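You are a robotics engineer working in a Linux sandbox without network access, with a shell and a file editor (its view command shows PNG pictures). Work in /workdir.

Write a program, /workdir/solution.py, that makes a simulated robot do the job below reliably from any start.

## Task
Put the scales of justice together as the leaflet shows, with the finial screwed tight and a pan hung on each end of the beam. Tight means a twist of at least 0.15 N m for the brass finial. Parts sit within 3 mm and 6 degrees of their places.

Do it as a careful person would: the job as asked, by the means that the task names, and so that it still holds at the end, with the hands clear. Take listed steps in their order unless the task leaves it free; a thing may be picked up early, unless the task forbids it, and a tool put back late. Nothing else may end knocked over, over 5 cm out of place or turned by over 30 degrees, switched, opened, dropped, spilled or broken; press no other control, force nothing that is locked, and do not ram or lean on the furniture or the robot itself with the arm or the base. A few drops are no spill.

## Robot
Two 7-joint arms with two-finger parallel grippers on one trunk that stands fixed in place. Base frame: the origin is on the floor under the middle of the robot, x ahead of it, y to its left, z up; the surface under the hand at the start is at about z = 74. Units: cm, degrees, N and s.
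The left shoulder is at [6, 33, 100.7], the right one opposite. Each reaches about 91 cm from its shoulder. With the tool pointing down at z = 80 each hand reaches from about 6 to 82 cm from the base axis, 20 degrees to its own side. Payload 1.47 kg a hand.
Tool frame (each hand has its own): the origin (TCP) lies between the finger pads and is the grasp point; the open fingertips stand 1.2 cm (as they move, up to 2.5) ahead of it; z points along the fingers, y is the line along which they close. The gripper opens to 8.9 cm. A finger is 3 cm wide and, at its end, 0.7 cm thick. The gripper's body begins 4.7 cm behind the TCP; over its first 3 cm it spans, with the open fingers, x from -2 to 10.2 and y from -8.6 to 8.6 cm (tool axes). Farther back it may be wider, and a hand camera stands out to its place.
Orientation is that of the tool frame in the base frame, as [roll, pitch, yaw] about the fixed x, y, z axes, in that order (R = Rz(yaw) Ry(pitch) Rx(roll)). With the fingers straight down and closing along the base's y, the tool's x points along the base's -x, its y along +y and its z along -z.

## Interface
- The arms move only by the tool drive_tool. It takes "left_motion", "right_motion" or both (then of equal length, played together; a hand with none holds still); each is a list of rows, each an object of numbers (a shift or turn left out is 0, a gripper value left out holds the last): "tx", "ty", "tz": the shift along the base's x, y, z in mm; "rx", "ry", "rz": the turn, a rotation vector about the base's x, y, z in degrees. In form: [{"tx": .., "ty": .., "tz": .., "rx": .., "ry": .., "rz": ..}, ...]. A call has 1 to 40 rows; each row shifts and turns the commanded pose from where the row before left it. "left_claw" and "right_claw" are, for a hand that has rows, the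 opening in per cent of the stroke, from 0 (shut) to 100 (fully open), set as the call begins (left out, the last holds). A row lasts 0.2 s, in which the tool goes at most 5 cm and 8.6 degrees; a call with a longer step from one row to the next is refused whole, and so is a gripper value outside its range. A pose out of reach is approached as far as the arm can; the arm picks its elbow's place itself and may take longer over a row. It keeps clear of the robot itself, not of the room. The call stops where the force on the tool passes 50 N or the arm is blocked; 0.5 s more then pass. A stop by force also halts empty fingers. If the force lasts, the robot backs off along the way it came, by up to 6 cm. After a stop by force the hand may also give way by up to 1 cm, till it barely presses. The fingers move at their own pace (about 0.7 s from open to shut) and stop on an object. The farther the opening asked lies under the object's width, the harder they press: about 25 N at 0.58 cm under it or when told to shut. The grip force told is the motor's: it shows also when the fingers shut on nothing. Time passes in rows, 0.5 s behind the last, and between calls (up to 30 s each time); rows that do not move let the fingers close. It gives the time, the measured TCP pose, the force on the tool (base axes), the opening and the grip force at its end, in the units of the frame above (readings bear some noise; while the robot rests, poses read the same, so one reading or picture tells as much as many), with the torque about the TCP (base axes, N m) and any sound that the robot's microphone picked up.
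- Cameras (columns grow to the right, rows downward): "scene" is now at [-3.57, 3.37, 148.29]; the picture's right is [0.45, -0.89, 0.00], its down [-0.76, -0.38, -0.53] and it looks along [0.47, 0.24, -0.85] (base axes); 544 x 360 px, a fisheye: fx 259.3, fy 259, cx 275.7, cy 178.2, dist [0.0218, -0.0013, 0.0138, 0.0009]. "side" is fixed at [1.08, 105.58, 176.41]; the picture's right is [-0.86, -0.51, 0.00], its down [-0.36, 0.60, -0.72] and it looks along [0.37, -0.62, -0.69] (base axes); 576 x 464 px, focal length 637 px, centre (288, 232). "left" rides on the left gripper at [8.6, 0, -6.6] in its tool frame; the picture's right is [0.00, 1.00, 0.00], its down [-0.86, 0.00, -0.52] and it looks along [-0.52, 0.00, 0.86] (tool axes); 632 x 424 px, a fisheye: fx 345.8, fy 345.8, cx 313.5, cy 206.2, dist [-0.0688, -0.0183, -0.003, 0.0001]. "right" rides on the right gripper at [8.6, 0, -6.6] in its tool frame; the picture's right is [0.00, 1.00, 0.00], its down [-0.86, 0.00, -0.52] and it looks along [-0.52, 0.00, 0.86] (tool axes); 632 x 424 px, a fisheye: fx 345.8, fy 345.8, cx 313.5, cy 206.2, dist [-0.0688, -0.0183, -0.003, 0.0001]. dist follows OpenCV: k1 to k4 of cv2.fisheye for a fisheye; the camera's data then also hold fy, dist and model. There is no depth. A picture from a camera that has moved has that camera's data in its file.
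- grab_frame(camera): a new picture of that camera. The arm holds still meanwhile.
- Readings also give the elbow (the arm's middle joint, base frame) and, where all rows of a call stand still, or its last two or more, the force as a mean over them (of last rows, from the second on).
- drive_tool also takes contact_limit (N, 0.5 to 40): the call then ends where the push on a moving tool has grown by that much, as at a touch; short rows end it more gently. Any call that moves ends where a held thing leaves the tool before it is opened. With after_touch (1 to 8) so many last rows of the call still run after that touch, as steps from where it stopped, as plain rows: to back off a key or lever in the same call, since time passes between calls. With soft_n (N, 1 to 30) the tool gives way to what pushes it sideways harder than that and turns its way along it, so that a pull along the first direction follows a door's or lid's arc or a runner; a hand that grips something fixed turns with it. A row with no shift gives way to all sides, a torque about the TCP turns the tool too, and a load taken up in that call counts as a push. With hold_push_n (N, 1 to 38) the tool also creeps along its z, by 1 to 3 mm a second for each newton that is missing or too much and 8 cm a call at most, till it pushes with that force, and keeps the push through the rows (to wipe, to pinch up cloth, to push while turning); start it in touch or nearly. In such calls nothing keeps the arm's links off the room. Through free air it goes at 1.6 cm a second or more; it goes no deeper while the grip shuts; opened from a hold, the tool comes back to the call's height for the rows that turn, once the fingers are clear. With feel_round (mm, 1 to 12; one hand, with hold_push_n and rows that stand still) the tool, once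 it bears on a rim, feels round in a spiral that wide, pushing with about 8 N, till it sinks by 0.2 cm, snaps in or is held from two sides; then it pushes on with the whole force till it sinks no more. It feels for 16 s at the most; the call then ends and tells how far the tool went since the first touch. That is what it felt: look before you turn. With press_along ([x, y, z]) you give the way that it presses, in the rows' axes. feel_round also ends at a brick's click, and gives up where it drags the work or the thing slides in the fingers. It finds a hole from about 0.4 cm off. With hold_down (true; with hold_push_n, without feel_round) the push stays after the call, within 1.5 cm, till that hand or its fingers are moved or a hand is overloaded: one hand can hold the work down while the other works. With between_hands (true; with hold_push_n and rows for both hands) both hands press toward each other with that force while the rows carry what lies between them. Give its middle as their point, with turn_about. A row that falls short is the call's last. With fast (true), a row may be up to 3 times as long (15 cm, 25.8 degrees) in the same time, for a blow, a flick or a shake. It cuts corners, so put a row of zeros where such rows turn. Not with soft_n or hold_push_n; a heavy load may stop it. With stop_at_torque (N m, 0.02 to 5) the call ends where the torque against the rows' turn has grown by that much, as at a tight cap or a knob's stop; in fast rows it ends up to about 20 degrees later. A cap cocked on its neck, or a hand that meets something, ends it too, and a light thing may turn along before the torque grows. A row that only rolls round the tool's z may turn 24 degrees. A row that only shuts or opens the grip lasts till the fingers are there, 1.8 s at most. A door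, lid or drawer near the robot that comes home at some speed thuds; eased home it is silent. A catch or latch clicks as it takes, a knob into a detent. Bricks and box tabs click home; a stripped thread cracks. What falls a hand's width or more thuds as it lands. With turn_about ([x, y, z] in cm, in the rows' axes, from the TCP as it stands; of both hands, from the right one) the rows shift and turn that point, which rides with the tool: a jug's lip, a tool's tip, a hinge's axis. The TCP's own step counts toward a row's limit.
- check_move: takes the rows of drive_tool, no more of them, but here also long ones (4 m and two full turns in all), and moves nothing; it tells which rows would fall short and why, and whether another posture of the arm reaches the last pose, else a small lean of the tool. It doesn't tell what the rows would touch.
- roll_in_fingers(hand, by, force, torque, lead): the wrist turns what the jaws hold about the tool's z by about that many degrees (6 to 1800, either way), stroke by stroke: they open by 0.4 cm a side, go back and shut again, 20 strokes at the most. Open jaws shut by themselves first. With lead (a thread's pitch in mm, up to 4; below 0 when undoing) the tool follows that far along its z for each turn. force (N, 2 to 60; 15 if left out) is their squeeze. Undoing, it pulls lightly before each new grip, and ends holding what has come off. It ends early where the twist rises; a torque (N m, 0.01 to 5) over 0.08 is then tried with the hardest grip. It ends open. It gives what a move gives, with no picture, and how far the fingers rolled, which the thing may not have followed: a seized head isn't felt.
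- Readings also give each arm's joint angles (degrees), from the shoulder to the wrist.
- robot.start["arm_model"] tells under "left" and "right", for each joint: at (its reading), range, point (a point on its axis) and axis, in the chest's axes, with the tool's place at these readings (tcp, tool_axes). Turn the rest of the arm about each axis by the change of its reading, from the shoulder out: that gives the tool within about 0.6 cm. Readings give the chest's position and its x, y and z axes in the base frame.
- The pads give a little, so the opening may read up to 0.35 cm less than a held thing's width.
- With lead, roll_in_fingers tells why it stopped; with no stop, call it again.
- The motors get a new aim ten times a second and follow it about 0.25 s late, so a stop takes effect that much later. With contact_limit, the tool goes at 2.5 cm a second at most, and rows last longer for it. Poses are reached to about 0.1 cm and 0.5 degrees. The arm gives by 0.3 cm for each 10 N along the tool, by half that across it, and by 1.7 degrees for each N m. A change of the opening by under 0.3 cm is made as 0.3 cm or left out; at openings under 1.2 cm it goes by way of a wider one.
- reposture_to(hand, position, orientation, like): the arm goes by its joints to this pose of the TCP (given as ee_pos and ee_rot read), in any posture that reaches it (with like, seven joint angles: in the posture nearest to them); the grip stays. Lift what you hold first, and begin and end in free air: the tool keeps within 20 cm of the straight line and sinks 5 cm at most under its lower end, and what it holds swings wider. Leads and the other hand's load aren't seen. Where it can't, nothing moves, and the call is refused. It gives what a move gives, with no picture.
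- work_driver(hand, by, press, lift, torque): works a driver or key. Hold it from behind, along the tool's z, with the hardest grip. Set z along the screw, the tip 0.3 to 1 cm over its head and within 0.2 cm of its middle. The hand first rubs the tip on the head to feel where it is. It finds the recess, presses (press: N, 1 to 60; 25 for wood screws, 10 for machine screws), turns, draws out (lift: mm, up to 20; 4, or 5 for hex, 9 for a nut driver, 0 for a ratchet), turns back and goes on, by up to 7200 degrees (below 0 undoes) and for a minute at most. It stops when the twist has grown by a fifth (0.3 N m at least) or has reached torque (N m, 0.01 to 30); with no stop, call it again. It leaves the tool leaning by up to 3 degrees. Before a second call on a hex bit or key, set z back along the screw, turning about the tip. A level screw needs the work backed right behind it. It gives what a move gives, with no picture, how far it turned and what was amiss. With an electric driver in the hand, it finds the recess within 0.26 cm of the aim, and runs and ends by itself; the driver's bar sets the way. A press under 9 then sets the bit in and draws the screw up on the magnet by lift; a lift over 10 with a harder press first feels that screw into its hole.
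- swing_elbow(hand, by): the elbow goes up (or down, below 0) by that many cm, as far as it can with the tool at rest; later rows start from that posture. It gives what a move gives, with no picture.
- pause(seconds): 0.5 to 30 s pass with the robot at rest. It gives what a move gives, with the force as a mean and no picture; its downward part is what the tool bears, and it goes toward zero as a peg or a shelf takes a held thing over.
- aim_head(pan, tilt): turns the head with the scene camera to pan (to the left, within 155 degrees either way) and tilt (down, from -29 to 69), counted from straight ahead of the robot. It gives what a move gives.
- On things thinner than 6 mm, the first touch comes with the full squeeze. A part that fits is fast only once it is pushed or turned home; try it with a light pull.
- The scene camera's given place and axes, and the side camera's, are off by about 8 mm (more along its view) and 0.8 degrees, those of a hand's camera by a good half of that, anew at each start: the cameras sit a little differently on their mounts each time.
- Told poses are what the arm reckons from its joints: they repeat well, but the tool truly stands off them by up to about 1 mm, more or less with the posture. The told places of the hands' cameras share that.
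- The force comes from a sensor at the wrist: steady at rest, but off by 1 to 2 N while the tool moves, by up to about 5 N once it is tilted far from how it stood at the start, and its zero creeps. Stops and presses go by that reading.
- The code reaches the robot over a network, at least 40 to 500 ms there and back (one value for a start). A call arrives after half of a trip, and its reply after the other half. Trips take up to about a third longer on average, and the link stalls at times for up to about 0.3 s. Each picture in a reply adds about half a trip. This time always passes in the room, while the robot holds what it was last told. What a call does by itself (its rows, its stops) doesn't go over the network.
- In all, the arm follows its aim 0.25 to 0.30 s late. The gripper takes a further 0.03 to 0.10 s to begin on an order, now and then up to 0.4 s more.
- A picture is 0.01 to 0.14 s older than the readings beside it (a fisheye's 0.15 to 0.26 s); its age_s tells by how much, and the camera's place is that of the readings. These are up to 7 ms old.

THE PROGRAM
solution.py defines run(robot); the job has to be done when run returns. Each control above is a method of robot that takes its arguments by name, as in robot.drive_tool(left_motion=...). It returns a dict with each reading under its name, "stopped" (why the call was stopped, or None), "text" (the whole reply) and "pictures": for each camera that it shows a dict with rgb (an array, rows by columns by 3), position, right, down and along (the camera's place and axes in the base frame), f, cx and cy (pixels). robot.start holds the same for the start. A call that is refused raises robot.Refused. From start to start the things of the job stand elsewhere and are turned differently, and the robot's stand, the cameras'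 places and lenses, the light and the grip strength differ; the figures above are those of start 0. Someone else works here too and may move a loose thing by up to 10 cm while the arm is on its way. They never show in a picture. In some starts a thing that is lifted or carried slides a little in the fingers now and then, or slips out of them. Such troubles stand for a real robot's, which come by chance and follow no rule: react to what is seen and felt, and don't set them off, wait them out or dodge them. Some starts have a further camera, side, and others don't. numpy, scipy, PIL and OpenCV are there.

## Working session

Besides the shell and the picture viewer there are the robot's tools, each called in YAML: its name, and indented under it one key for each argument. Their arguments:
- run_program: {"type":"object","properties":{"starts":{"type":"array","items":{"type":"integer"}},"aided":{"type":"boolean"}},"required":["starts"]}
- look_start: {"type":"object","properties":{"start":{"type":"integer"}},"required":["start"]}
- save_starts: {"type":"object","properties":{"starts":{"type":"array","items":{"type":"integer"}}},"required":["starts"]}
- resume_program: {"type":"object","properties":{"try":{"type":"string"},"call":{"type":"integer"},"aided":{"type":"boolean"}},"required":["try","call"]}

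Start 0 reads:
time_s: 0.0
left_ee_pos: [45.77, 36.98, 102.78]
left_ee_rot: [-180.0, 0.1, 179.9]
left_contact_force: [0.0, 0.0, 0.0]
left_wrist_torque: [0.0, 0.0, 0.0]
left_grip_width: 8.88
left_gripper_force: 0.1
left_joint angles: [-59.1, -23.1, 45.4, 122.2, 16.9, 75.0, 159.4]
left_elbow: [5.0, 24.11, 129.11]
right_ee_pos: [45.91, -6.0, 101.35]
right_ee_rot: [180.0, 0.0, 180.0]
right_contact_force: [0.0, 0.0, 0.0]
right_wrist_torque: [0.0, 0.0, 0.0]
right_grip_width: 8.88
right_gripper_force: 0.0
right_joint angles: [28.9, 0.9, 5.2, 108.3, -0.1, 70.9, -145.8]
right_elbow: [10.69, -29.79, 129.9]
chest position: [0.01, -0.01, 100.69]
chest axes: [[1.0, -0.0002, 0.0], [0.0002, 1.0, 0.0], [0.0, 0.0, 1.0]]
head pan, tilt: [27.0, 58.1]
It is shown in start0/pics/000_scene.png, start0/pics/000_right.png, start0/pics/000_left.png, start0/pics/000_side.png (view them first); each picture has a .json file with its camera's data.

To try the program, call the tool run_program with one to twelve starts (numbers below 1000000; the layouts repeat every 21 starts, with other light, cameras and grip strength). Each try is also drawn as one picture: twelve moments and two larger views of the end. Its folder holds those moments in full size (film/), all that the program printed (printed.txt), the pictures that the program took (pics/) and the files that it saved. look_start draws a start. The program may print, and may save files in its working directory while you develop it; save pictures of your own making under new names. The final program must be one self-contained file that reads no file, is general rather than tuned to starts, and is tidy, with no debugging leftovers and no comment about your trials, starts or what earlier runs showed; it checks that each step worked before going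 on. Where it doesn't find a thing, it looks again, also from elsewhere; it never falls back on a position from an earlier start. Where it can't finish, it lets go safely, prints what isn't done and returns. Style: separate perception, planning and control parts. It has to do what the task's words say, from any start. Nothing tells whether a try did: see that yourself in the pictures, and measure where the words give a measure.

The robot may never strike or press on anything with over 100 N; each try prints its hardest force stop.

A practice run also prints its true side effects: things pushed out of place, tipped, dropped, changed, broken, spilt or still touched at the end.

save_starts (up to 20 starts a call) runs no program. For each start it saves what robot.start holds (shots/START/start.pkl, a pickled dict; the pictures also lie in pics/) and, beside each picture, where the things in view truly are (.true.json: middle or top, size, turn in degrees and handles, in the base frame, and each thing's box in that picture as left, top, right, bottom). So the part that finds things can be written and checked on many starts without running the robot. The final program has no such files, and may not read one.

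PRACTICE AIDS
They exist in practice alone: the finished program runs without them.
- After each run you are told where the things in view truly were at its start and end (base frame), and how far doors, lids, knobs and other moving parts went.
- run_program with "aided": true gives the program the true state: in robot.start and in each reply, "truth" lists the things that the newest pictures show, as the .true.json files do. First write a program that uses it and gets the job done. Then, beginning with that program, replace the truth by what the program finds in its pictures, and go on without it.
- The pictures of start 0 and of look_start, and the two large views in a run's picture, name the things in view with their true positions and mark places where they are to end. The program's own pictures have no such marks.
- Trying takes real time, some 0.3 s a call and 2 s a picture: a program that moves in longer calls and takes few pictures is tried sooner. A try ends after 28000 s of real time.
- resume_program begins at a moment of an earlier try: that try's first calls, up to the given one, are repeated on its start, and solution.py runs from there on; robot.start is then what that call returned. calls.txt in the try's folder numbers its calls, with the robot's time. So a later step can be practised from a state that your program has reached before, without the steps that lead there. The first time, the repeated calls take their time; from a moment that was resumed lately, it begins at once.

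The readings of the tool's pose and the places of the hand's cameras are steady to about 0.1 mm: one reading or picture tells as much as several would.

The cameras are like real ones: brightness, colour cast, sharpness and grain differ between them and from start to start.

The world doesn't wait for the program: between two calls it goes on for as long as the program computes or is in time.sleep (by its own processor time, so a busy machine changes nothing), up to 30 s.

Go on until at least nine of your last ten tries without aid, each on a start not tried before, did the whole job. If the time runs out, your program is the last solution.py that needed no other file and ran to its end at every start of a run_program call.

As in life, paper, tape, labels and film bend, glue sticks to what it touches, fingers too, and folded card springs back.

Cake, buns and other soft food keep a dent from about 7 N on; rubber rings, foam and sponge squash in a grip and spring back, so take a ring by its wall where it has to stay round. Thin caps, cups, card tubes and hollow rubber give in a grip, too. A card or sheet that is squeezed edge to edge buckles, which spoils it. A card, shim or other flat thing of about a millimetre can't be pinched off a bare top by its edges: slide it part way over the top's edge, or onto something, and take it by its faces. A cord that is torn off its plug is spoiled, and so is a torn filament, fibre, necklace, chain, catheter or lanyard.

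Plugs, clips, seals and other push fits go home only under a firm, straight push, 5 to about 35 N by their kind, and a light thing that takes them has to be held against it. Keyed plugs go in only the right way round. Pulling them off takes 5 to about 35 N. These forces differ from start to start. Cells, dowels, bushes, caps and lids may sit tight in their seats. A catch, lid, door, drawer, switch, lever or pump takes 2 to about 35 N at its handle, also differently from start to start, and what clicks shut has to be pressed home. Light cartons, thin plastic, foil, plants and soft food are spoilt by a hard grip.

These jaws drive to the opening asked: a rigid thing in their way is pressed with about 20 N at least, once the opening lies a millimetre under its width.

```bash
cd /workdir && ls -laR . | head -50 && cat start0/pics/*.json && nproc && free -g && python3 -V
```

```text
.:
total 16
drwxr-xr-x  4 agent agent 4096 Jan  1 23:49 .
drwxr-xr-x 22 root  root  4096 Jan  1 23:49 ..
drwxr-xr-x  2 agent agent 4096 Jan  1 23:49 pics
drwxr-xr-x  3 agent agent 4096 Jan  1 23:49 start0

./pics:
total 8
drwxr-xr-x 2 agent agent 4096 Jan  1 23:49 .
drwxr-xr-x 4 agent agent 4096 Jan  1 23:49 ..

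./start0:
total 12
drwxr-xr-x 3 agent agent 4096 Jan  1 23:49 .
drwxr-xr-x 4 agent agent 4096 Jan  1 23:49 ..
drwxr-xr-x 2 agent agent 4096 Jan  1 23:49 pics

./start0/pics:
total 1340
drwxr-xr-x 2 agent agent   4096 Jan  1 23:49 .
drwxr-xr-x 3 agent agent   4096 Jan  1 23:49 ..
-rw-r--r-- 1 agent agent    266 Jan  1  1970 000_left.json
-rw-r--r-- 1 agent agent 352797 Jan  1  1970 000_left.png
-rw-r--r-- 1 agent agent    269 Jan  1  1970 000_right.json
-rw-r--r-- 1 agent agent 279516 Jan  1  1970 000_right.png
-rw-r--r-- 1 agent agent    271 Jan  1  1970 000_scene.json
-rw-r--r-- 1 agent agent 275461 Jan  1  1970 000_scene.png
-rw-r--r-- 1 agent agent    195 Jan  1  1970 000_side.json
-rw-r--r-- 1 agent agent 427491 Jan  1  1970 000_side.png
{"position": [37.02, 37.0, 109.35], "right": [0.0001, 1.0, 0.001], "down": [0.855, -0.0006, 0.5185], "along": [0.5185, 0.0007, -0.855], "f": 345.8, "cx": 313.5, "cy": 206.2, "fy": 345.8, "dist": [-0.0688, -0.0183, -0.003, 0.0001], "model": "fisheye", "age_s": 0.173}{"position": [37.17, -6.07, 107.94], "right": [-0.0005, 1.0, 0.0019], "down": [0.856, -0.0006, 0.5171], "along": [0.5171, 0.0018, -0.856], "f": 345.8, "cx": 313.5, "cy": 206.2, "fy": 345.8, "dist": [-0.0688, -0.0183, -0.003, 0.0001], "model": "fisheye", "age_s": 0.213}{"position": [-3.57, 3.37, 148.29], "right": [0.4533, -0.8914, 0.0], "down": [-0.7564, -0.3846, -0.5291], "along": [0.4716, 0.2398, -0.8485], "f": 259.3, "cx": 275.7, "cy": 178.2, "fy": 259.0, "dist": [0.0218, -0.0013, 0.0138, 0.0009], "model": "fisheye", "age_s": 0.205}{"position": [1.08, 105.58, 176.41], "right": [-0.859, -0.512, 0.0], "down": [-0.3555, 0.5964, -0.7197], "along": [0.3684, -0.6182, -0.6943], "f": 637.4, "cx": 288.0, "cy": 232.0, "age_s": 0.042}2
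               total        used        free      shared  buff/cache   available
Mem:               3           0           3           0           0           3
Swap:              0           0           0
Python 3.13.15
```

View /workdir/start0/pics/000_scene.png

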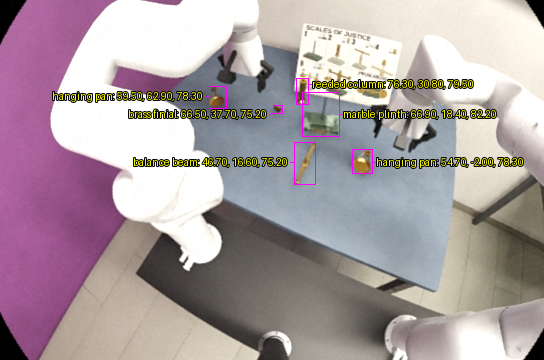

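View /workdir/start0/pics/000_right.png

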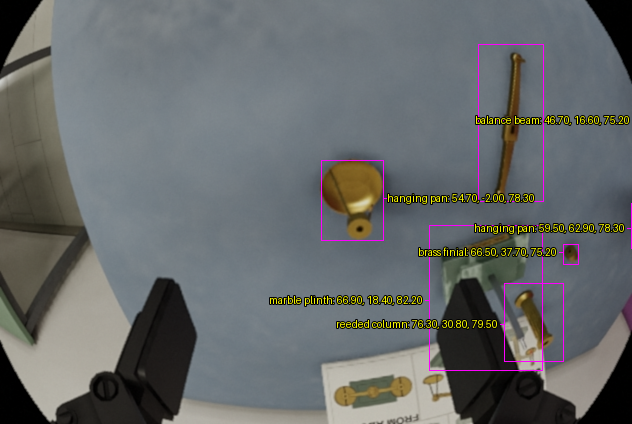

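View /workdir/start0/pics/000_left.png

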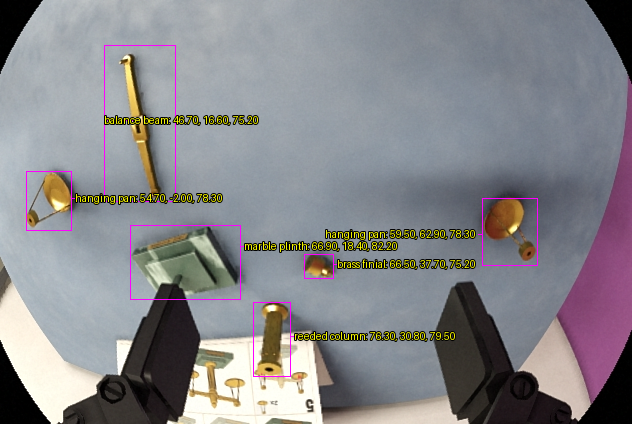

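View /workdir/start0/pics/000_side.png

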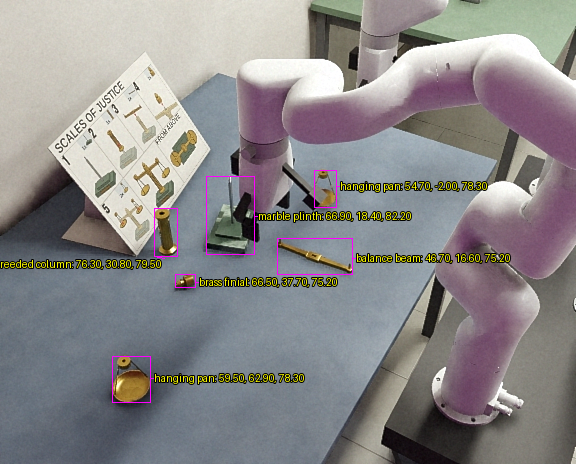

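save_starts:
  starts: [0,1,2,3,4,5,6,7,8,9,10,11,12,13,14,15,16,17,18,19]

```text
shots/0: start.pkl, pics/000_scene.true.json, pics/000_right.true.json, pics/000_left.true.json, pics/000_side.true.json
shots/1: start.pkl, pics/000_scene.true.json, pics/000_right.true.json, pics/000_left.true.json, pics/000_side.true.json
shots/2: start.pkl, pics/000_scene.true.json, pics/000_right.true.json, pics/000_left.true.json, pics/000_side.true.json
shots/3: start.pkl, pics/000_scene.true.json, pics/000_right.true.json, pics/000_left.true.json, pics/000_side.true.json
shots/4: start.pkl, pics/000_scene.true.json, pics/000_right.true.json, pics/000_left.true.json, pics/000_side.true.json
shots/5: start.pkl, pics/000_scene.true.json, pics/000_right.true.json, pics/000_left.true.json, pics/000_side.true.json
shots/6: start.pkl, pics/000_scene.true.json, pics/000_right.true.json, pics/000_left.true.json, pics/000_side.true.json
shots/7: start.pkl, pics/000_scene.true.json, pics/000_right.true.json, pics/000_left.true.json, pics/000_side.true.json
shots/8: start.pkl, pics/000_scene.true.json, pics/000_right.true.json, pics/000_left.true.json, pics/000_side.true.json
shots/9: start.pkl, pics/000_scene.true.json, pics/000_right.true.json, pics/000_left.true.json, pics/000_side.true.json
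shots/10: start.pkl, pics/000_scene.true.json, pics/000_right.true.json, pics/000_left.true.json, pics/000_side.true.json
shots/11: start.pkl, pics/000_scene.true.json, pics/000_right.true.json, pics/000_left.true.json, pics/000_side.true.json
shots/12: start.pkl, pics/000_scene.true.json, pics/000_right.true.json, pics/000_left.true.json, pics/000_side.true.json
shots/13: start.pkl, pics/000_scene.true.json, pics/000_right.true.json, pics/000_left.true.json, pics/000_side.true.json
shots/14: start.pkl, pics/000_scene.true.json, pics/000_right.true.json, pics/000_left.true.json, pics/000_side.true.json
shots/15: start.pkl, pics/000_scene.true.json, pics/000_right.true.json, pics/000_left.true.json, pics/000_side.true.json
shots/16: start.pkl, pics/000_scene.true.json, pics/000_right.true.json, pics/000_left.true.json, pics/000_side.true.json
shots/17: start.pkl, pics/000_scene.true.json, pics/000_right.true.json, pics/000_left.true.json, pics/000_side.true.json
shots/18: start.pkl, pics/000_scene.true.json, pics/000_right.true.json, pics/000_left.true.json, pics/000_side.true.json
shots/19: start.pkl, pics/000_scene.true.json, pics/000_right.true.json, pics/000_left.true.json, pics/000_side.true.json
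```

```bash
cd /workdir && ls shots/0 shots/0/pics && cat shots/0/pics/000_side.true.json && python3 -c "
import pickle
d=pickle.load(open('shots/0/start.pkl','rb'))
for k,v in d.items():
    if k=='pictures':
        for c,p in v.items(): print(c,{a:(b if a!='rgb' else b.shape) for a,b in p.items()})
    else: print(k,':',v)
"; pip list 2>/dev/null
```

```text
shots/0:
pics
start.pkl

shots/0/pics:
000_left.json
000_left.png
000_left.true.json
000_right.json
000_right.png
000_right.true.json
000_scene.json
000_scene.png
000_scene.true.json
000_side.json
000_side.png
000_side.true.json
{"time_s": 0.0, "things": [{"name": "marble plinth", "centre": [66.9, 18.4, 82.2], "size": [13.6, 9.0, 16.4], "yaw": -72.0, "tilt": 0, "foot_top_z": [74.0, 90.4], "box": [206, 176, 254, 254]}, {"name": "reeded column", "centre": [76.3, 30.8, 79.5], "size": [4.0, 4.0, 11.0], "yaw": -131.0, "tilt": 0, "foot_top_z": [74.0, 85.0], "box": [154, 208, 177, 256]}, {"name": "balance beam", "centre": [46.7, 16.6, 75.2], "size": [18.3, 2.0, 2.5], "yaw": 3.0, "tilt": 0, "foot_top_z": [74.0, 76.5], "box": [277, 238, 352, 274]}, {"name": "hanging pan", "centre": [59.5, 62.9, 78.3], "size": [6.8, 6.9, 8.6], "yaw": -24.0, "tilt": 0, "foot_top_z": [74.0, 82.6], "box": [112, 356, 150, 402]}, {"name": "hanging pan", "centre": [54.7, -2.0, 78.3], "size": [6.8, 6.9, 8.6], "yaw": 138.0, "tilt": 0, "foot_top_z": [74.0, 82.6], "box": [314, 170, 336, 207]}, {"name": "brass finial", "centre": [66.5, 37.7, 75.2], "size": [2.5, 2.5, 3.8], "yaw": 56.0, "tilt": 90, "foot_top_z": [74.0, 76.5], "box": [175, 274, 195, 287]}]}stopped : None
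text : time_s: 0.0
left_ee_pos: [45.77, 36.98, 102.78]
left_ee_rot: [-180.0, 0.1, 179.9]
left_contact_force: [0.0, 0.0, 0.0]
left_wrist_torque: [0.0, 0.0, 0.0]
left_grip_width: 8.88
left_gripper_force: 0.1
left_joint angles: [-59.1, -23.1, 45.4, 122.2, 16.9, 75.0, 159.4]
left_elbow: [5.0, 24.11, 129.11]
right_ee_pos: [45.91, -6.0, 101.35]
right_ee_rot: [180.0, 0.0, 180.0]
right_contact_force: [0.0, 0.0, 0.0]
right_wrist_torque: [0.0, 0.0, 0.0]
right_grip_width: 8.88
right_gripper_force: 0.0
right_joint angles: [28.9, 0.9, 5.2, 108.3, -0.1, 70.9, -145.8]
right_elbow: [10.69, -29.79, 129.9]
chest position: [0.01, -0.01, 100.69]
chest axes: [[1.0, -0.0002, 0.0], [0.0002, 1.0, 0.0], [0.0, 0.0, 1.0]]
head pan, tilt: [27.0, 58.1]
time_s : 0.0
left_ee_pos : [45.77, 36.98, 102.78]
left_ee_rot : [-180.0, 0.1, 179.9]
left_contact_force : [0.0, 0.0, 0.0]
left_wrist_torque : [0.0, 0.0, 0.0]
left_grip_width : 8.88
left_gripper_force : 0.1
left_joint angles : [-59.1, -23.1, 45.4, 122.2, 16.9, 75.0, 159.4]
left_elbow : [5.0, 24.11, 129.11]
right_ee_pos : [45.91, -6.0, 101.35]
right_ee_rot : [180.0, 0.0, 180.0]
right_contact_force : [0.0, 0.0, 0.0]
right_wrist_torque : [0.0, 0.0, 0.0]
right_grip_width : 8.88
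right_gripper_force : 0.0
right_joint angles : [28.9, 0.9, 5.2, 108.3, -0.1, 70.9, -145.8]
right_elbow : [10.69, -29.79, 129.9]
chest position : [0.01, -0.01, 100.69]
chest axes : [[1.0, -0.0002, 0.0], [0.0002, 1.0, 0.0], [0.0, 0.0, 1.0]]
head pan, tilt : [27.0, 58.1]
scene {'position': array([ -3.57,   3.37, 148.29]), 'right': array([ 0.4533, -0.8914,  0.    ]), 'down': array([-0.7564, -0.3846, -0.5291]), 'along': array([ 0.4716,  0.2398, -0.8485]), 'f': 259.3, 'cx': 275.7, 'cy': 178.2, 'fy': 259.0, 'dist': array([ 0.0218, -0.0013,  0.0138,  0.0009]), 'model': 'fisheye', 'age_s': 0.205, 'rgb': (360, 544, 3)}
right {'position': array([ 37.17,  -6.07, 107.94]), 'right': array([-5.0e-04,  1.0e+00,  1.9e-03]), 'down': array([ 8.560e-01, -6.000e-04,  5.171e-01]), 'along': array([ 0.5171,  0.0018, -0.856 ]), 'f': 345.8, 'cx': 313.5, 'cy': 206.2, 'fy': 345.8, 'dist': array([-0.0688, -0.0183, -0.003 ,  0.0001]), 'model': 'fisheye', 'age_s': 0.213, 'rgb': (424, 632, 3)}
left {'position': array([ 37.02,  37.  , 109.35]), 'right': array([1.e-04, 1.e+00, 1.e-03]), 'down': array([ 8.550e-01, -6.000e-04,  5.185e-01]), 'along': array([ 5.185e-01,  7.000e-04, -8.550e-01]), 'f': 345.8, 'cx': 313.5, 'cy': 206.2, 'fy': 345.8, 'dist': array([-0.0688, -0.0183, -0.003 ,  0.0001]), 'model': 'fisheye', 'age_s': 0.173, 'rgb': (424, 632, 3)}
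side {'position': array([  1.08, 105.58, 176.41]), 'right': array([-0.859, -0.512,  0.   ]), 'down': array([-0.3555,  0.5964, -0.7197]), 'along': array([ 0.3684, -0.6182, -0.6943]), 'f': 637.4, 'cx': 288.0, 'cy': 232.0, 'age_s': 0.042, 'rgb': (464, 576, 3)}
arm_model : {'left': {'at': [-59.07, -23.08, 45.35, 122.22, 16.85, 75.0, 159.4], 'range': [[-175.0, 175.0], [-116.0, 118.0], [-175.0, 175.0], [-3.0, 181.0], [-175.0, 175.0], [-95.0, 178.0], [-175.0, 175.0]], 'point': [[6.0, 33.0, 0.0], [6.0, 33.0, 0.0], [0.1, 23.15, 26.95], [5.04, 24.14, 28.4], [38.61, 34.33, 26.75], [38.61, 34.33, 26.75], [45.74, 36.99, 17.06]], 'axis': [[0.0, 0.0, -1.0], [-0.8578, 0.514, 0.0], [0.2015, 0.3363, -0.9199], [-0.2664, 0.9226, 0.2789], [-0.9048, -0.3391, 0.2575], [-0.3512, 0.9363, -0.0013], [-0.0017, 0.0007, 1.0]], 'slides': [False, False, False, False, False, False, False], 'tcp': [45.77, 36.98, 2.08], 'tool_axes': [[-1.0, 0.0007, -0.0018], [0.0007, 1.0, -0.0007], [0.0017, -0.0007, -1.0]]}, 'right': {'at': [28.91, 0.86, 5.25, 108.27, -0.09, 70.89, -145.79], 'range': [[-175.0, 175.0], [-116.0, 118.0], [-175.0, 175.0], [-3.0, 181.0], [-175.0, 175.0], [-95.0, 178.0], [-175.0, 175.0]], 'point': [[6.0, -33.0, 0.0], [6.0, -33.0, 0.0], [6.39, -32.79, 29.3], [10.73, -29.84, 29.22], [39.61, -10.24, 25.32], [39.61, -10.24, 25.32], [45.89, -5.97, 15.62]], 'axis': [[0.0, 0.0, 1.0], [-0.4835, 0.8754, 0.0], [0.0132, 0.0073, 0.9999], [-0.5615, 0.8275, 0.0014], [0.7816, 0.5309, -0.3277], [-0.5619, 0.8272, -0.0002], [-0.0001, -0.0003, -1.0]], 'slides': [False, False, False, False, False, False, False], 'tcp': [45.89, -5.98, 0.64], 'tool_axes': [[-1.0, 0.0003, 0.0001], [0.0003, 1.0, -0.0003], [-0.0001, -0.0003, -1.0]]}}
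```

save_starts:
  starts: [20]

```text
shots/20: start.pkl, pics/000_scene.true.json, pics/000_right.true.json, pics/000_left.true.json, pics/000_side.true.json
```

```bash
cd /workdir && python3 -c "
import pickle,json,glob
for s in range(21):
    d=pickle.load(open(f'shots/{s}/start.pkl','rb'))
    print('==',s,list(d['pictures']),d['left_ee_pos'],d['right_ee_pos'],d['left_ee_rot'],d['right_ee_rot'],d['head pan, tilt'],d['chest position'])
    T={}
    for f in glob.glob(f'shots/{s}/pics/*.true.json'):
        for t in json.load(open(f))['things']:
            T[(t['name'],tuple(t['centre']))]=t
    for k in sorted(T):
        t=T[k]; print('   ',t['name'],t['centre'],t['size'],t['yaw'],t['tilt'],t['foot_top_z'],{a:b for a,b in t.items() if a not in ('name','centre','size','yaw','tilt','foot_top_z','box')})
"; python3 -c "
import cv2,scipy,numpy,PIL;print(cv2.__version__,scipy.__version__,numpy.__version__,PIL.__version__)"; python3 -c "import torch" ; python3 -c "import sklearn"; python3 -c "import matplotlib"; python3 -c "import numba"; which gcc g++ cc
```

```text
== 0 ['scene', 'right', 'left', 'side'] [45.77, 36.98, 102.78] [45.91, -6.0, 101.35] [-180.0, 0.1, 179.9] [180.0, 0.0, 180.0] [27.0, 58.1] [0.01, -0.01, 100.69]
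    balance beam [46.7, 16.6, 75.2] [18.3, 2.0, 2.5] 3.0 0 [74.0, 76.5] {}
    brass finial [66.5, 37.7, 75.2] [2.5, 2.5, 3.8] 56.0 90 [74.0, 76.5] {}
    hanging pan [54.7, -2.0, 78.3] [6.8, 6.9, 8.6] 138.0 0 [74.0, 82.6] {}
    hanging pan [59.5, 62.9, 78.3] [6.8, 6.9, 8.6] -24.0 0 [74.0, 82.6] {}
    marble plinth [66.9, 18.4, 82.2] [13.6, 9.0, 16.4] -72.0 0 [74.0, 90.4] {}
    reeded column [76.3, 30.8, 79.5] [4.0, 4.0, 11.0] -131.0 0 [74.0, 85.0] {}
== 1 ['scene', 'right', 'left', 'side'] [39.25, 39.31, 104.73] [51.96, -8.45, 102.23] [-180.0, 0.0, 179.9] [-180.0, 0.0, 180.0] [-0.6, 42.1] [-0.01, 0.01, 100.7]
    balance beam [57.7, -1.6, 75.2] [18.3, 2.0, 2.5] 73.0 0 [74.0, 76.5] {}
    brass finial [69.0, 59.1, 75.2] [2.5, 2.5, 3.8] 104.0 90 [74.0, 76.5] {}
    hanging pan [42.3, 24.2, 78.3] [6.8, 6.9, 8.6] -116.0 0 [74.0, 82.6] {}
    hanging pan [73.9, 27.4, 78.3] [6.8, 6.9, 8.6] -65.0 0 [74.0, 82.6] {}
    marble plinth [59.0, 25.1, 82.2] [13.6, 9.0, 16.4] 112.0 0 [74.0, 90.4] {}
    reeded column [57.7, 39.0, 79.5] [4.0, 4.0, 11.0] 55.0 0 [74.0, 85.0] {}
== 2 ['scene', 'right', 'left', 'side'] [35.35, 60.31, 103.77] [44.18, -13.89, 99.99] [180.0, 0.1, -179.9] [180.0, 0.0, 179.9] [3.8, 56.3] [-0.0, -0.02, 100.7]
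    balance beam [69.8, -5.7, 75.2] [18.3, 2.0, 2.5] 145.0 0 [74.0, 76.5] {}
    brass finial [48.8, 16.7, 75.2] [2.5, 2.5, 3.8] -136.0 90 [74.0, 76.5] {}
    hanging pan [76.3, 19.1, 78.3] [6.8, 6.9, 8.6] -119.0 0 [74.0, 82.6] {}
    hanging pan [76.9, 32.2, 78.3] [6.8, 6.9, 8.6] -74.0 0 [74.0, 82.6] {}
    marble plinth [47.4, -6.8, 82.2] [13.6, 9.0, 16.4] 146.0 0 [74.0, 90.4] {}
    reeded column [79.7, 44.4, 79.5] [4.0, 4.0, 11.0] 61.0 0 [74.0, 85.0] {}
== 3 ['scene', 'right', 'left', 'side'] [44.27, 33.35, 104.89] [39.05, -3.07, 106.03] [-180.0, 0.0, 179.9] [-180.0, 0.0, 180.0] [6.2, 55.2] [-0.0, 0.02, 100.69]
    balance beam [66.4, 0.4, 75.2] [18.3, 2.0, 2.5] -41.0 0 [74.0, 76.5] {}
    brass finial [77.0, 28.8, 75.2] [2.5, 2.5, 3.8] -13.0 90 [74.0, 76.5] {}
    hanging pan [44.3, -15.0, 78.3] [6.8, 6.9, 8.6] -26.0 0 [74.0, 82.6] {}
    hanging pan [53.4, 11.2, 78.3] [6.8, 6.9, 8.6] 86.0 0 [74.0, 82.6] {}
    marble plinth [50.8, 32.4, 82.2] [13.6, 9.0, 16.4] -134.0 0 [74.0, 90.4] {}
    reeded column [72.1, 12.8, 79.5] [4.0, 4.0, 11.0] -125.0 0 [74.0, 85.0] {}
== 4 ['scene', 'right', 'left', 'side'] [42.49, 32.37, 102.07] [38.37, -7.72, 106.78] [179.9, 0.0, -179.9] [180.0, 0.0, -180.0] [-2.1, 57.0] [0.01, 0.01, 100.7]
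    balance beam [61.3, -6.2, 75.2] [18.3, 2.0, 2.5] 104.0 0 [74.0, 76.5] {}
    brass finial [61.7, 53.0, 75.2] [2.5, 2.5, 3.8] -1.0 90 [74.0, 76.5] {}
    hanging pan [48.2, 18.5, 78.3] [6.8, 6.9, 8.6] -33.0 0 [74.0, 82.6] {}
    hanging pan [72.3, 40.7, 78.3] [6.8, 6.9, 8.6] 85.0 0 [74.0, 82.6] {}
    marble plinth [66.0, 13.1, 82.2] [13.6, 9.0, 16.4] -96.0 0 [74.0, 90.4] {}
    reeded column [71.7, 30.9, 79.5] [4.0, 4.0, 11.0] -142.0 0 [74.0, 85.0] {}
== 5 ['scene', 'right', 'left', 'side'] [42.29, 18.81, 106.66] [42.58, -18.15, 101.49] [180.0, 0.0, 180.0] [-180.0, 0.0, 180.0] [26.9, 41.5] [-0.0, 0.02, 100.69]
    balance beam [66.6, -5.0, 75.2] [18.3, 2.0, 2.5] 168.0 0 [74.0, 76.5] {}
    brass finial [53.4, 25.1, 75.2] [2.5, 2.5, 3.8] 134.0 90 [74.0, 76.5] {}
    hanging pan [59.0, 33.8, 78.3] [6.8, 6.9, 8.6] -142.0 0 [74.0, 82.6] {}
    hanging pan [66.1, -25.1, 78.3] [6.8, 6.9, 8.6] -56.0 0 [74.0, 82.6] {}
    marble plinth [76.4, 19.8, 82.2] [13.6, 9.0, 16.4] 98.0 0 [74.0, 90.4] {}
    reeded column [70.9, 7.6, 79.5] [4.0, 4.0, 11.0] 5.0 0 [74.0, 85.0] {}
== 6 ['scene', 'right', 'left', 'side'] [31.37, 64.0, 106.48] [44.0, -14.57, 106.6] [180.0, 0.0, 180.0] [180.0, 0.1, 179.9] [15.7, 47.0] [0.03, 0.0, 100.7]
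    balance beam [71.1, -4.0, 75.2] [18.3, 2.0, 2.5] 85.0 0 [74.0, 76.5] {}
    brass finial [79.7, 13.8, 75.2] [2.5, 2.5, 3.8] 76.0 90 [74.0, 76.5] {}
    hanging pan [57.0, 37.0, 78.3] [6.8, 6.9, 8.6] -1.0 0 [74.0, 82.6] {}
    hanging pan [61.5, -3.2, 78.3] [6.8, 6.9, 8.6] -38.0 0 [74.0, 82.6] {}
    marble plinth [65.4, 21.3, 82.2] [13.6, 9.0, 16.4] 159.0 0 [74.0, 90.4] {}
    reeded column [46.3, 24.5, 79.5] [4.0, 4.0, 11.0] 150.0 0 [74.0, 85.0] {}
== 7 ['scene', 'right', 'left', 'side'] [35.47, 60.13, 102.58] [41.59, -20.28, 105.0] [-180.0, 0.0, -180.0] [-179.9, 0.0, 179.9] [1.3, 57.3] [0.01, -0.0, 100.71]
    balance beam [44.3, 5.9, 75.2] [18.3, 2.0, 2.5] -154.0 0 [74.0, 76.5] {}
    brass finial [68.2, 37.8, 75.2] [2.5, 2.5, 3.8] 127.0 90 [74.0, 76.5] {}
    hanging pan [47.4, -10.6, 78.3] [6.8, 6.9, 8.6] -79.0 0 [74.0, 82.6] {}
    hanging pan [54.1, 31.8, 78.3] [6.8, 6.9, 8.6] -88.0 0 [74.0, 82.6] {}
    marble plinth [70.0, 1.7, 82.2] [13.6, 9.0, 16.4] 91.0 0 [74.0, 90.4] {}
    reeded column [76.5, 22.6, 79.5] [4.0, 4.0, 11.0] -10.0 0 [74.0, 85.0] {}
== 8 ['scene', 'right', 'left', 'side'] [42.76, 17.73, 100.15] [42.75, -17.88, 106.15] [-180.0, 0.0, -180.0] [-179.9, 0.1, 179.9] [-12.4, 67.2] [0.0, 0.01, 100.68]
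    balance beam [69.2, -11.7, 75.2] [18.3, 2.0, 2.5] -145.0 0 [74.0, 76.5] {}
    brass finial [61.3, 42.0, 75.2] [2.5, 2.5, 3.8] 83.0 90 [74.0, 76.5] {}
    hanging pan [62.3, -29.7, 78.3] [6.8, 6.9, 8.6] -35.0 0 [74.0, 82.6] {}
    hanging pan [78.1, 28.7, 78.3] [6.8, 6.9, 8.6] 44.0 0 [74.0, 82.6] {}
    marble plinth [59.8, 11.3, 82.2] [13.6, 9.0, 16.4] -63.0 0 [74.0, 90.4] {}
    reeded column [80.1, 11.6, 79.5] [4.0, 4.0, 11.0] -24.0 0 [74.0, 85.0] {}
== 9 ['scene', 'right', 'left', 'side'] [37.32, 11.92, 106.92] [39.76, -23.64, 107.67] [179.9, 0.0, 180.0] [179.9, 0.1, -179.9] [-7.3, 64.7] [-0.02, 0.02, 100.7]
    balance beam [69.5, -7.7, 75.2] [18.3, 2.0, 2.5] -81.0 0 [74.0, 76.5] {}
    brass finial [39.8, 24.6, 75.2] [2.5, 2.5, 3.8] 14.0 90 [74.0, 76.5] {}
    hanging pan [48.5, 30.1, 78.3] [6.8, 6.9, 8.6] 147.0 0 [74.0, 82.6] {}
    hanging pan [58.3, -15.9, 78.3] [6.8, 6.9, 8.6] 143.0 0 [74.0, 82.6] {}
    marble plinth [56.6, 5.9, 82.2] [13.6, 9.0, 16.4] -1.0 0 [74.0, 90.4] {}
    reeded column [55.9, 17.3, 79.5] [4.0, 4.0, 11.0] 136.0 0 [74.0, 85.0] {}
== 10 ['scene', 'right', 'left', 'side'] [45.63, 21.97, 106.51] [43.05, -17.09, 107.22] [180.0, 0.0, 179.9] [180.0, 0.0, 179.9] [-18.3, 38.2] [-0.01, 0.01, 100.71]
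    balance beam [73.3, -11.7, 75.2] [18.3, 2.0, 2.5] -101.0 0 [74.0, 76.5] {}
    brass finial [61.6, 23.7, 75.2] [2.5, 2.5, 3.8] 106.0 90 [74.0, 76.5] {}
    hanging pan [60.0, -23.4, 78.3] [6.8, 6.9, 8.6] -54.0 0 [74.0, 82.6] {}
    hanging pan [66.6, 37.2, 78.3] [6.8, 6.9, 8.6] -84.0 0 [74.0, 82.6] {}
    marble plinth [66.7, 11.3, 82.2] [13.6, 9.0, 16.4] 93.0 0 [74.0, 90.4] {}
    reeded column [61.9, -13.9, 79.5] [4.0, 4.0, 11.0] -134.0 0 [74.0, 85.0] {}
== 11 ['scene', 'right', 'left', 'side'] [32.85, 62.67, 104.41] [43.85, -14.53, 102.65] [-180.0, 0.0, 180.0] [179.9, 0.0, 180.0] [-0.6, 51.7] [0.0, 0.02, 100.7]
    balance beam [63.5, -17.8, 75.2] [18.3, 2.0, 2.5] -148.0 0 [74.0, 76.5] {}
    brass finial [73.1, 42.7, 75.2] [2.5, 2.5, 3.8] 90.0 90 [74.0, 76.5] {}
    hanging pan [73.5, 30.8, 78.3] [6.8, 6.9, 8.6] 97.0 0 [74.0, 82.6] {}
    hanging pan [79.2, 4.1, 78.3] [6.8, 6.9, 8.6] -95.0 0 [74.0, 82.6] {}
    marble plinth [64.3, 18.4, 82.2] [13.6, 9.0, 16.4] 158.0 0 [74.0, 90.4] {}
    reeded column [43.7, 28.6, 79.5] [4.0, 4.0, 11.0] 103.0 0 [74.0, 85.0] {}
== 12 ['scene', 'right', 'left', 'side'] [43.53, 37.1, 103.37] [44.97, -10.93, 102.55] [179.9, 0.1, 179.9] [180.0, -0.1, 179.9] [10.8, 40.0] [-0.01, -0.0, 100.7]
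    balance beam [70.1, 12.4, 75.2] [18.3, 2.0, 2.5] -7.0 0 [74.0, 76.5] {}
    brass finial [47.2, 18.1, 75.2] [2.5, 2.5, 3.8] 80.0 90 [74.0, 76.5] {}
    hanging pan [62.2, -8.1, 78.3] [6.8, 6.9, 8.6] 46.0 0 [74.0, 82.6] {}
    hanging pan [70.5, 51.1, 78.3] [6.8, 6.9, 8.6] 138.0 0 [74.0, 82.6] {}
    marble plinth [67.3, 26.1, 82.2] [13.6, 9.0, 16.4] 8.0 0 [74.0, 90.4] {}
    reeded column [56.6, 9.2, 79.5] [4.0, 4.0, 11.0] -103.0 0 [74.0, 85.0] {}
== 13 ['scene', 'right', 'left', 'side'] [48.88, 21.52, 99.62] [42.2, -19.02, 100.94] [179.9, -0.1, -180.0] [180.0, 0.0, -180.0] [9.4, 44.7] [0.01, -0.0, 100.71]
    balance beam [81.6, -3.5, 75.2] [18.3, 2.0, 2.5] 96.0 0 [74.0, 76.5] {}
    brass finial [61.6, 29.0, 75.2] [2.5, 2.5, 3.8] -58.0 90 [74.0, 76.5] {}
    hanging pan [57.1, -5.9, 78.3] [6.8, 6.9, 8.6] -129.0 0 [74.0, 82.6] {}
    hanging pan [75.4, 28.4, 78.3] [6.8, 6.9, 8.6] 56.0 0 [74.0, 82.6] {}
    marble plinth [63.7, 10.7, 82.2] [13.6, 9.0, 16.4] -162.0 0 [74.0, 90.4] {}
    reeded column [50.7, 13.2, 79.5] [4.0, 4.0, 11.0] 100.0 0 [74.0, 85.0] {}
== 14 ['scene', 'right', 'left', 'side'] [41.61, 20.2, 103.62] [59.76, -29.45, 101.09] [180.0, -0.1, -180.0] [-180.0, 0.0, -180.0] [-25.0, 39.4] [-0.01, -0.0, 100.7]
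    balance beam [53.7, -18.7, 75.2] [18.3, 2.0, 2.5] 141.0 0 [74.0, 76.5] {}
    brass finial [62.8, 24.1, 75.2] [2.5, 2.5, 3.8] 156.0 90 [74.0, 76.5] {}
    hanging pan [68.8, -1.0, 78.3] [6.8, 6.9, 8.6] 113.0 0 [74.0, 82.6] {}
    hanging pan [75.6, 8.9, 78.3] [6.8, 6.9, 8.6] 81.0 0 [74.0, 82.6] {}
    marble plinth [53.5, 11.9, 82.2] [13.6, 9.0, 16.4] 136.0 0 [74.0, 90.4] {}
    reeded column [72.9, 25.7, 79.5] [4.0, 4.0, 11.0] -65.0 0 [74.0, 85.0] {}
== 15 ['scene', 'right', 'left', 'side'] [58.49, 31.87, 100.09] [44.28, -13.54, 103.48] [-180.0, 0.1, 180.0] [180.0, 0.0, 180.0] [3.7, 42.6] [0.01, -0.0, 100.7]
    balance beam [77.9, -5.4, 75.2] [18.3, 2.0, 2.5] 85.0 0 [74.0, 76.5] {}
    brass finial [58.1, 6.1, 75.2] [2.5, 2.5, 3.8] -74.0 90 [74.0, 76.5] {}
    hanging pan [54.0, 25.7, 78.3] [6.8, 6.9, 8.6] 164.0 0 [74.0, 82.6] {}
    hanging pan [57.1, -7.7, 78.3] [6.8, 6.9, 8.6] 79.0 0 [74.0, 82.6] {}
    marble plinth [69.3, 12.3, 82.2] [13.6, 9.0, 16.4] 162.0 0 [74.0, 90.4] {}
    reeded column [71.0, 24.1, 79.5] [4.0, 4.0, 11.0] -61.0 0 [74.0, 85.0] {}
== 16 ['scene', 'right', 'left', 'side'] [44.73, 12.04, 100.58] [48.5, -34.12, 99.54] [180.0, 0.0, -180.0] [-180.0, 0.0, 179.9] [-22.2, 30.4] [-0.0, 0.01, 100.69]
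    balance beam [70.7, -7.2, 75.2] [18.3, 2.0, 2.5] 120.0 0 [74.0, 76.5] {}
    brass finial [67.0, 11.9, 75.2] [2.5, 2.5, 3.8] 149.0 90 [74.0, 76.5] {}
    hanging pan [47.3, 20.3, 78.3] [6.8, 6.9, 8.6] -180.0 0 [74.0, 82.6] {}
    hanging pan [52.8, -24.6, 78.3] [6.8, 6.9, 8.6] 53.0 0 [74.0, 82.6] {}
    marble plinth [53.8, -8.2, 82.2] [13.6, 9.0, 16.4] 80.0 0 [74.0, 90.4] {}
    reeded column [66.1, 29.8, 79.5] [4.0, 4.0, 11.0] 146.0 0 [74.0, 85.0] {}
== 17 ['scene', 'right', 'left', 'side'] [28.67, 65.99, 109.56] [45.98, -5.49, 100.48] [180.0, 0.0, 180.0] [180.0, 0.0, 180.0] [20.4, 51.2] [0.02, -0.01, 100.71]
    balance beam [53.3, -13.8, 75.2] [18.3, 2.0, 2.5] 14.0 0 [74.0, 76.5] {}
    brass finial [55.5, 46.1, 75.2] [2.5, 2.5, 3.8] -151.0 90 [74.0, 76.5] {}
    hanging pan [64.6, 46.3, 78.3] [6.8, 6.9, 8.6] 94.0 0 [74.0, 82.6] {}
    hanging pan [68.8, 8.6, 78.3] [6.8, 6.9, 8.6] -1.0 0 [74.0, 82.6] {}
    marble plinth [65.3, 30.8, 82.2] [13.6, 9.0, 16.4] 110.0 0 [74.0, 90.4] {}
    reeded column [53.5, 38.1, 79.5] [4.0, 4.0, 11.0] 92.0 0 [74.0, 85.0] {}
== 18 ['scene', 'right', 'left', 'side'] [46.93, 64.44, 102.19] [41.11, -21.31, 104.27] [180.0, 0.0, -180.0] [180.0, 0.1, 179.9] [-14.0, 46.0] [-0.01, -0.01, 100.7]
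    balance beam [75.1, -11.7, 75.2] [18.3, 2.0, 2.5] 108.0 0 [74.0, 76.5] {}
    brass finial [53.2, 13.0, 75.2] [2.5, 2.5, 3.8] 128.0 90 [74.0, 76.5] {}
    hanging pan [61.0, -25.1, 78.3] [6.8, 6.9, 8.6] 92.0 0 [74.0, 82.6] {}
    hanging pan [73.2, 22.6, 78.3] [6.8, 6.9, 8.6] -8.0 0 [74.0, 82.6] {}
    marble plinth [68.5, 5.4, 82.2] [13.6, 9.0, 16.4] -9.0 0 [74.0, 90.4] {}
    reeded column [67.9, 33.0, 79.5] [4.0, 4.0, 11.0] 103.0 0 [74.0, 85.0] {}
== 19 ['scene', 'right', 'left', 'side'] [41.72, 19.98, 102.68] [37.84, -10.24, 108.29] [-180.0, 0.0, 180.0] [-179.9, 0.2, -179.7] [-22.3, 61.1] [0.02, -0.0, 100.71]
    balance beam [47.4, -1.0, 75.2] [18.3, 2.0, 2.5] 146.0 0 [74.0, 76.5] {}
    brass finial [48.2, 11.9, 75.2] [2.5, 2.5, 3.8] -165.0 90 [74.0, 76.5] {}
    hanging pan [67.7, 23.6, 78.3] [6.8, 6.9, 8.6] -83.0 0 [74.0, 82.6] {}
    hanging pan [69.6, -26.0, 78.3] [6.8, 6.9, 8.6] -167.0 0 [74.0, 82.6] {}
    marble plinth [35.9, 19.9, 82.2] [13.6, 9.0, 16.4] -39.0 0 [74.0, 90.4] {}
    reeded column [56.1, 10.9, 79.5] [4.0, 4.0, 11.0] -52.0 0 [74.0, 85.0] {}
== 20 ['scene', 'right', 'left', 'side'] [41.4, 20.68, 101.78] [43.49, -15.92, 99.74] [-180.0, 0.0, 180.0] [180.0, 0.1, 179.9] [8.8, 47.0] [0.01, -0.0, 100.7]
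    balance beam [45.4, 7.7, 75.2] [18.3, 2.0, 2.5] -178.0 0 [74.0, 76.5] {}
    brass finial [63.9, 43.3, 75.2] [2.5, 2.5, 3.8] -55.0 90 [74.0, 76.5] {}
    hanging pan [65.3, 33.3, 78.3] [6.8, 6.9, 8.6] -74.0 0 [74.0, 82.6] {}
    hanging pan [70.1, -15.0, 78.3] [6.8, 6.9, 8.6] -60.0 0 [74.0, 82.6] {}
    marble plinth [64.3, 14.3, 82.2] [13.6, 9.0, 16.4] 17.0 0 [74.0, 90.4] {}
    reeded column [56.4, 43.5, 79.5] [4.0, 4.0, 11.0] 65.0 0 [74.0, 85.0] {}
4.12.0 1.16.1 2.3.5 12.3.0Traceback (most recent call last):
  File "<string>", line 1, in <module>
    import torch
ModuleNotFoundError: No module named 'torch'
Traceback (most recent call last):
  File "<string>", line 1, in <module>
    import sklearn
ModuleNotFoundError: No module named 'sklearn'
Traceback (most recent call last):
  File "<string>", line 1, in <module>
    import matplotlib
ModuleNotFoundError: No module named 'matplotlib'
Traceback (most recent call last):
  File "<string>", line 1, in <module>
    import numba
ModuleNotFoundError: No module named 'numba'
which: no gcc in (/usr/local/sbin:/usr/local/bin:/usr/sbin:/usr/bin:/sbin:/bin)
which: no g++ in (/usr/local/sbin:/usr/local/bin:/usr/sbin:/usr/bin:/sbin:/bin)
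which: no cc in (/usr/local/sbin:/usr/local/bin:/usr/sbin:/usr/bin:/sbin:/bin)
```

```bash
cd /workdir && mkdir -p v && python3 -c "
import pickle,cv2,numpy as np
for k in range(3):
    rows=[]
    for s in range(k*7,k*7+7):
        d=pickle.load(open(f'shots/{s}/start.pkl','rb'))
        ims=[cv2.resize(d['pictures'][c]['rgb'],(456,304),interpolation=cv2.INTER_AREA) for c in ['scene','left','right','side']]
        r=np.hstack(ims); cv2.putText(r,str(s),(5,25),0,0.9,(255,0,0),2); rows.append(r)
    cv2.imwrite(f'v/all{k}.png',np.vstack(rows)[:,:,::-1])
"
```

```text
(no output)
```

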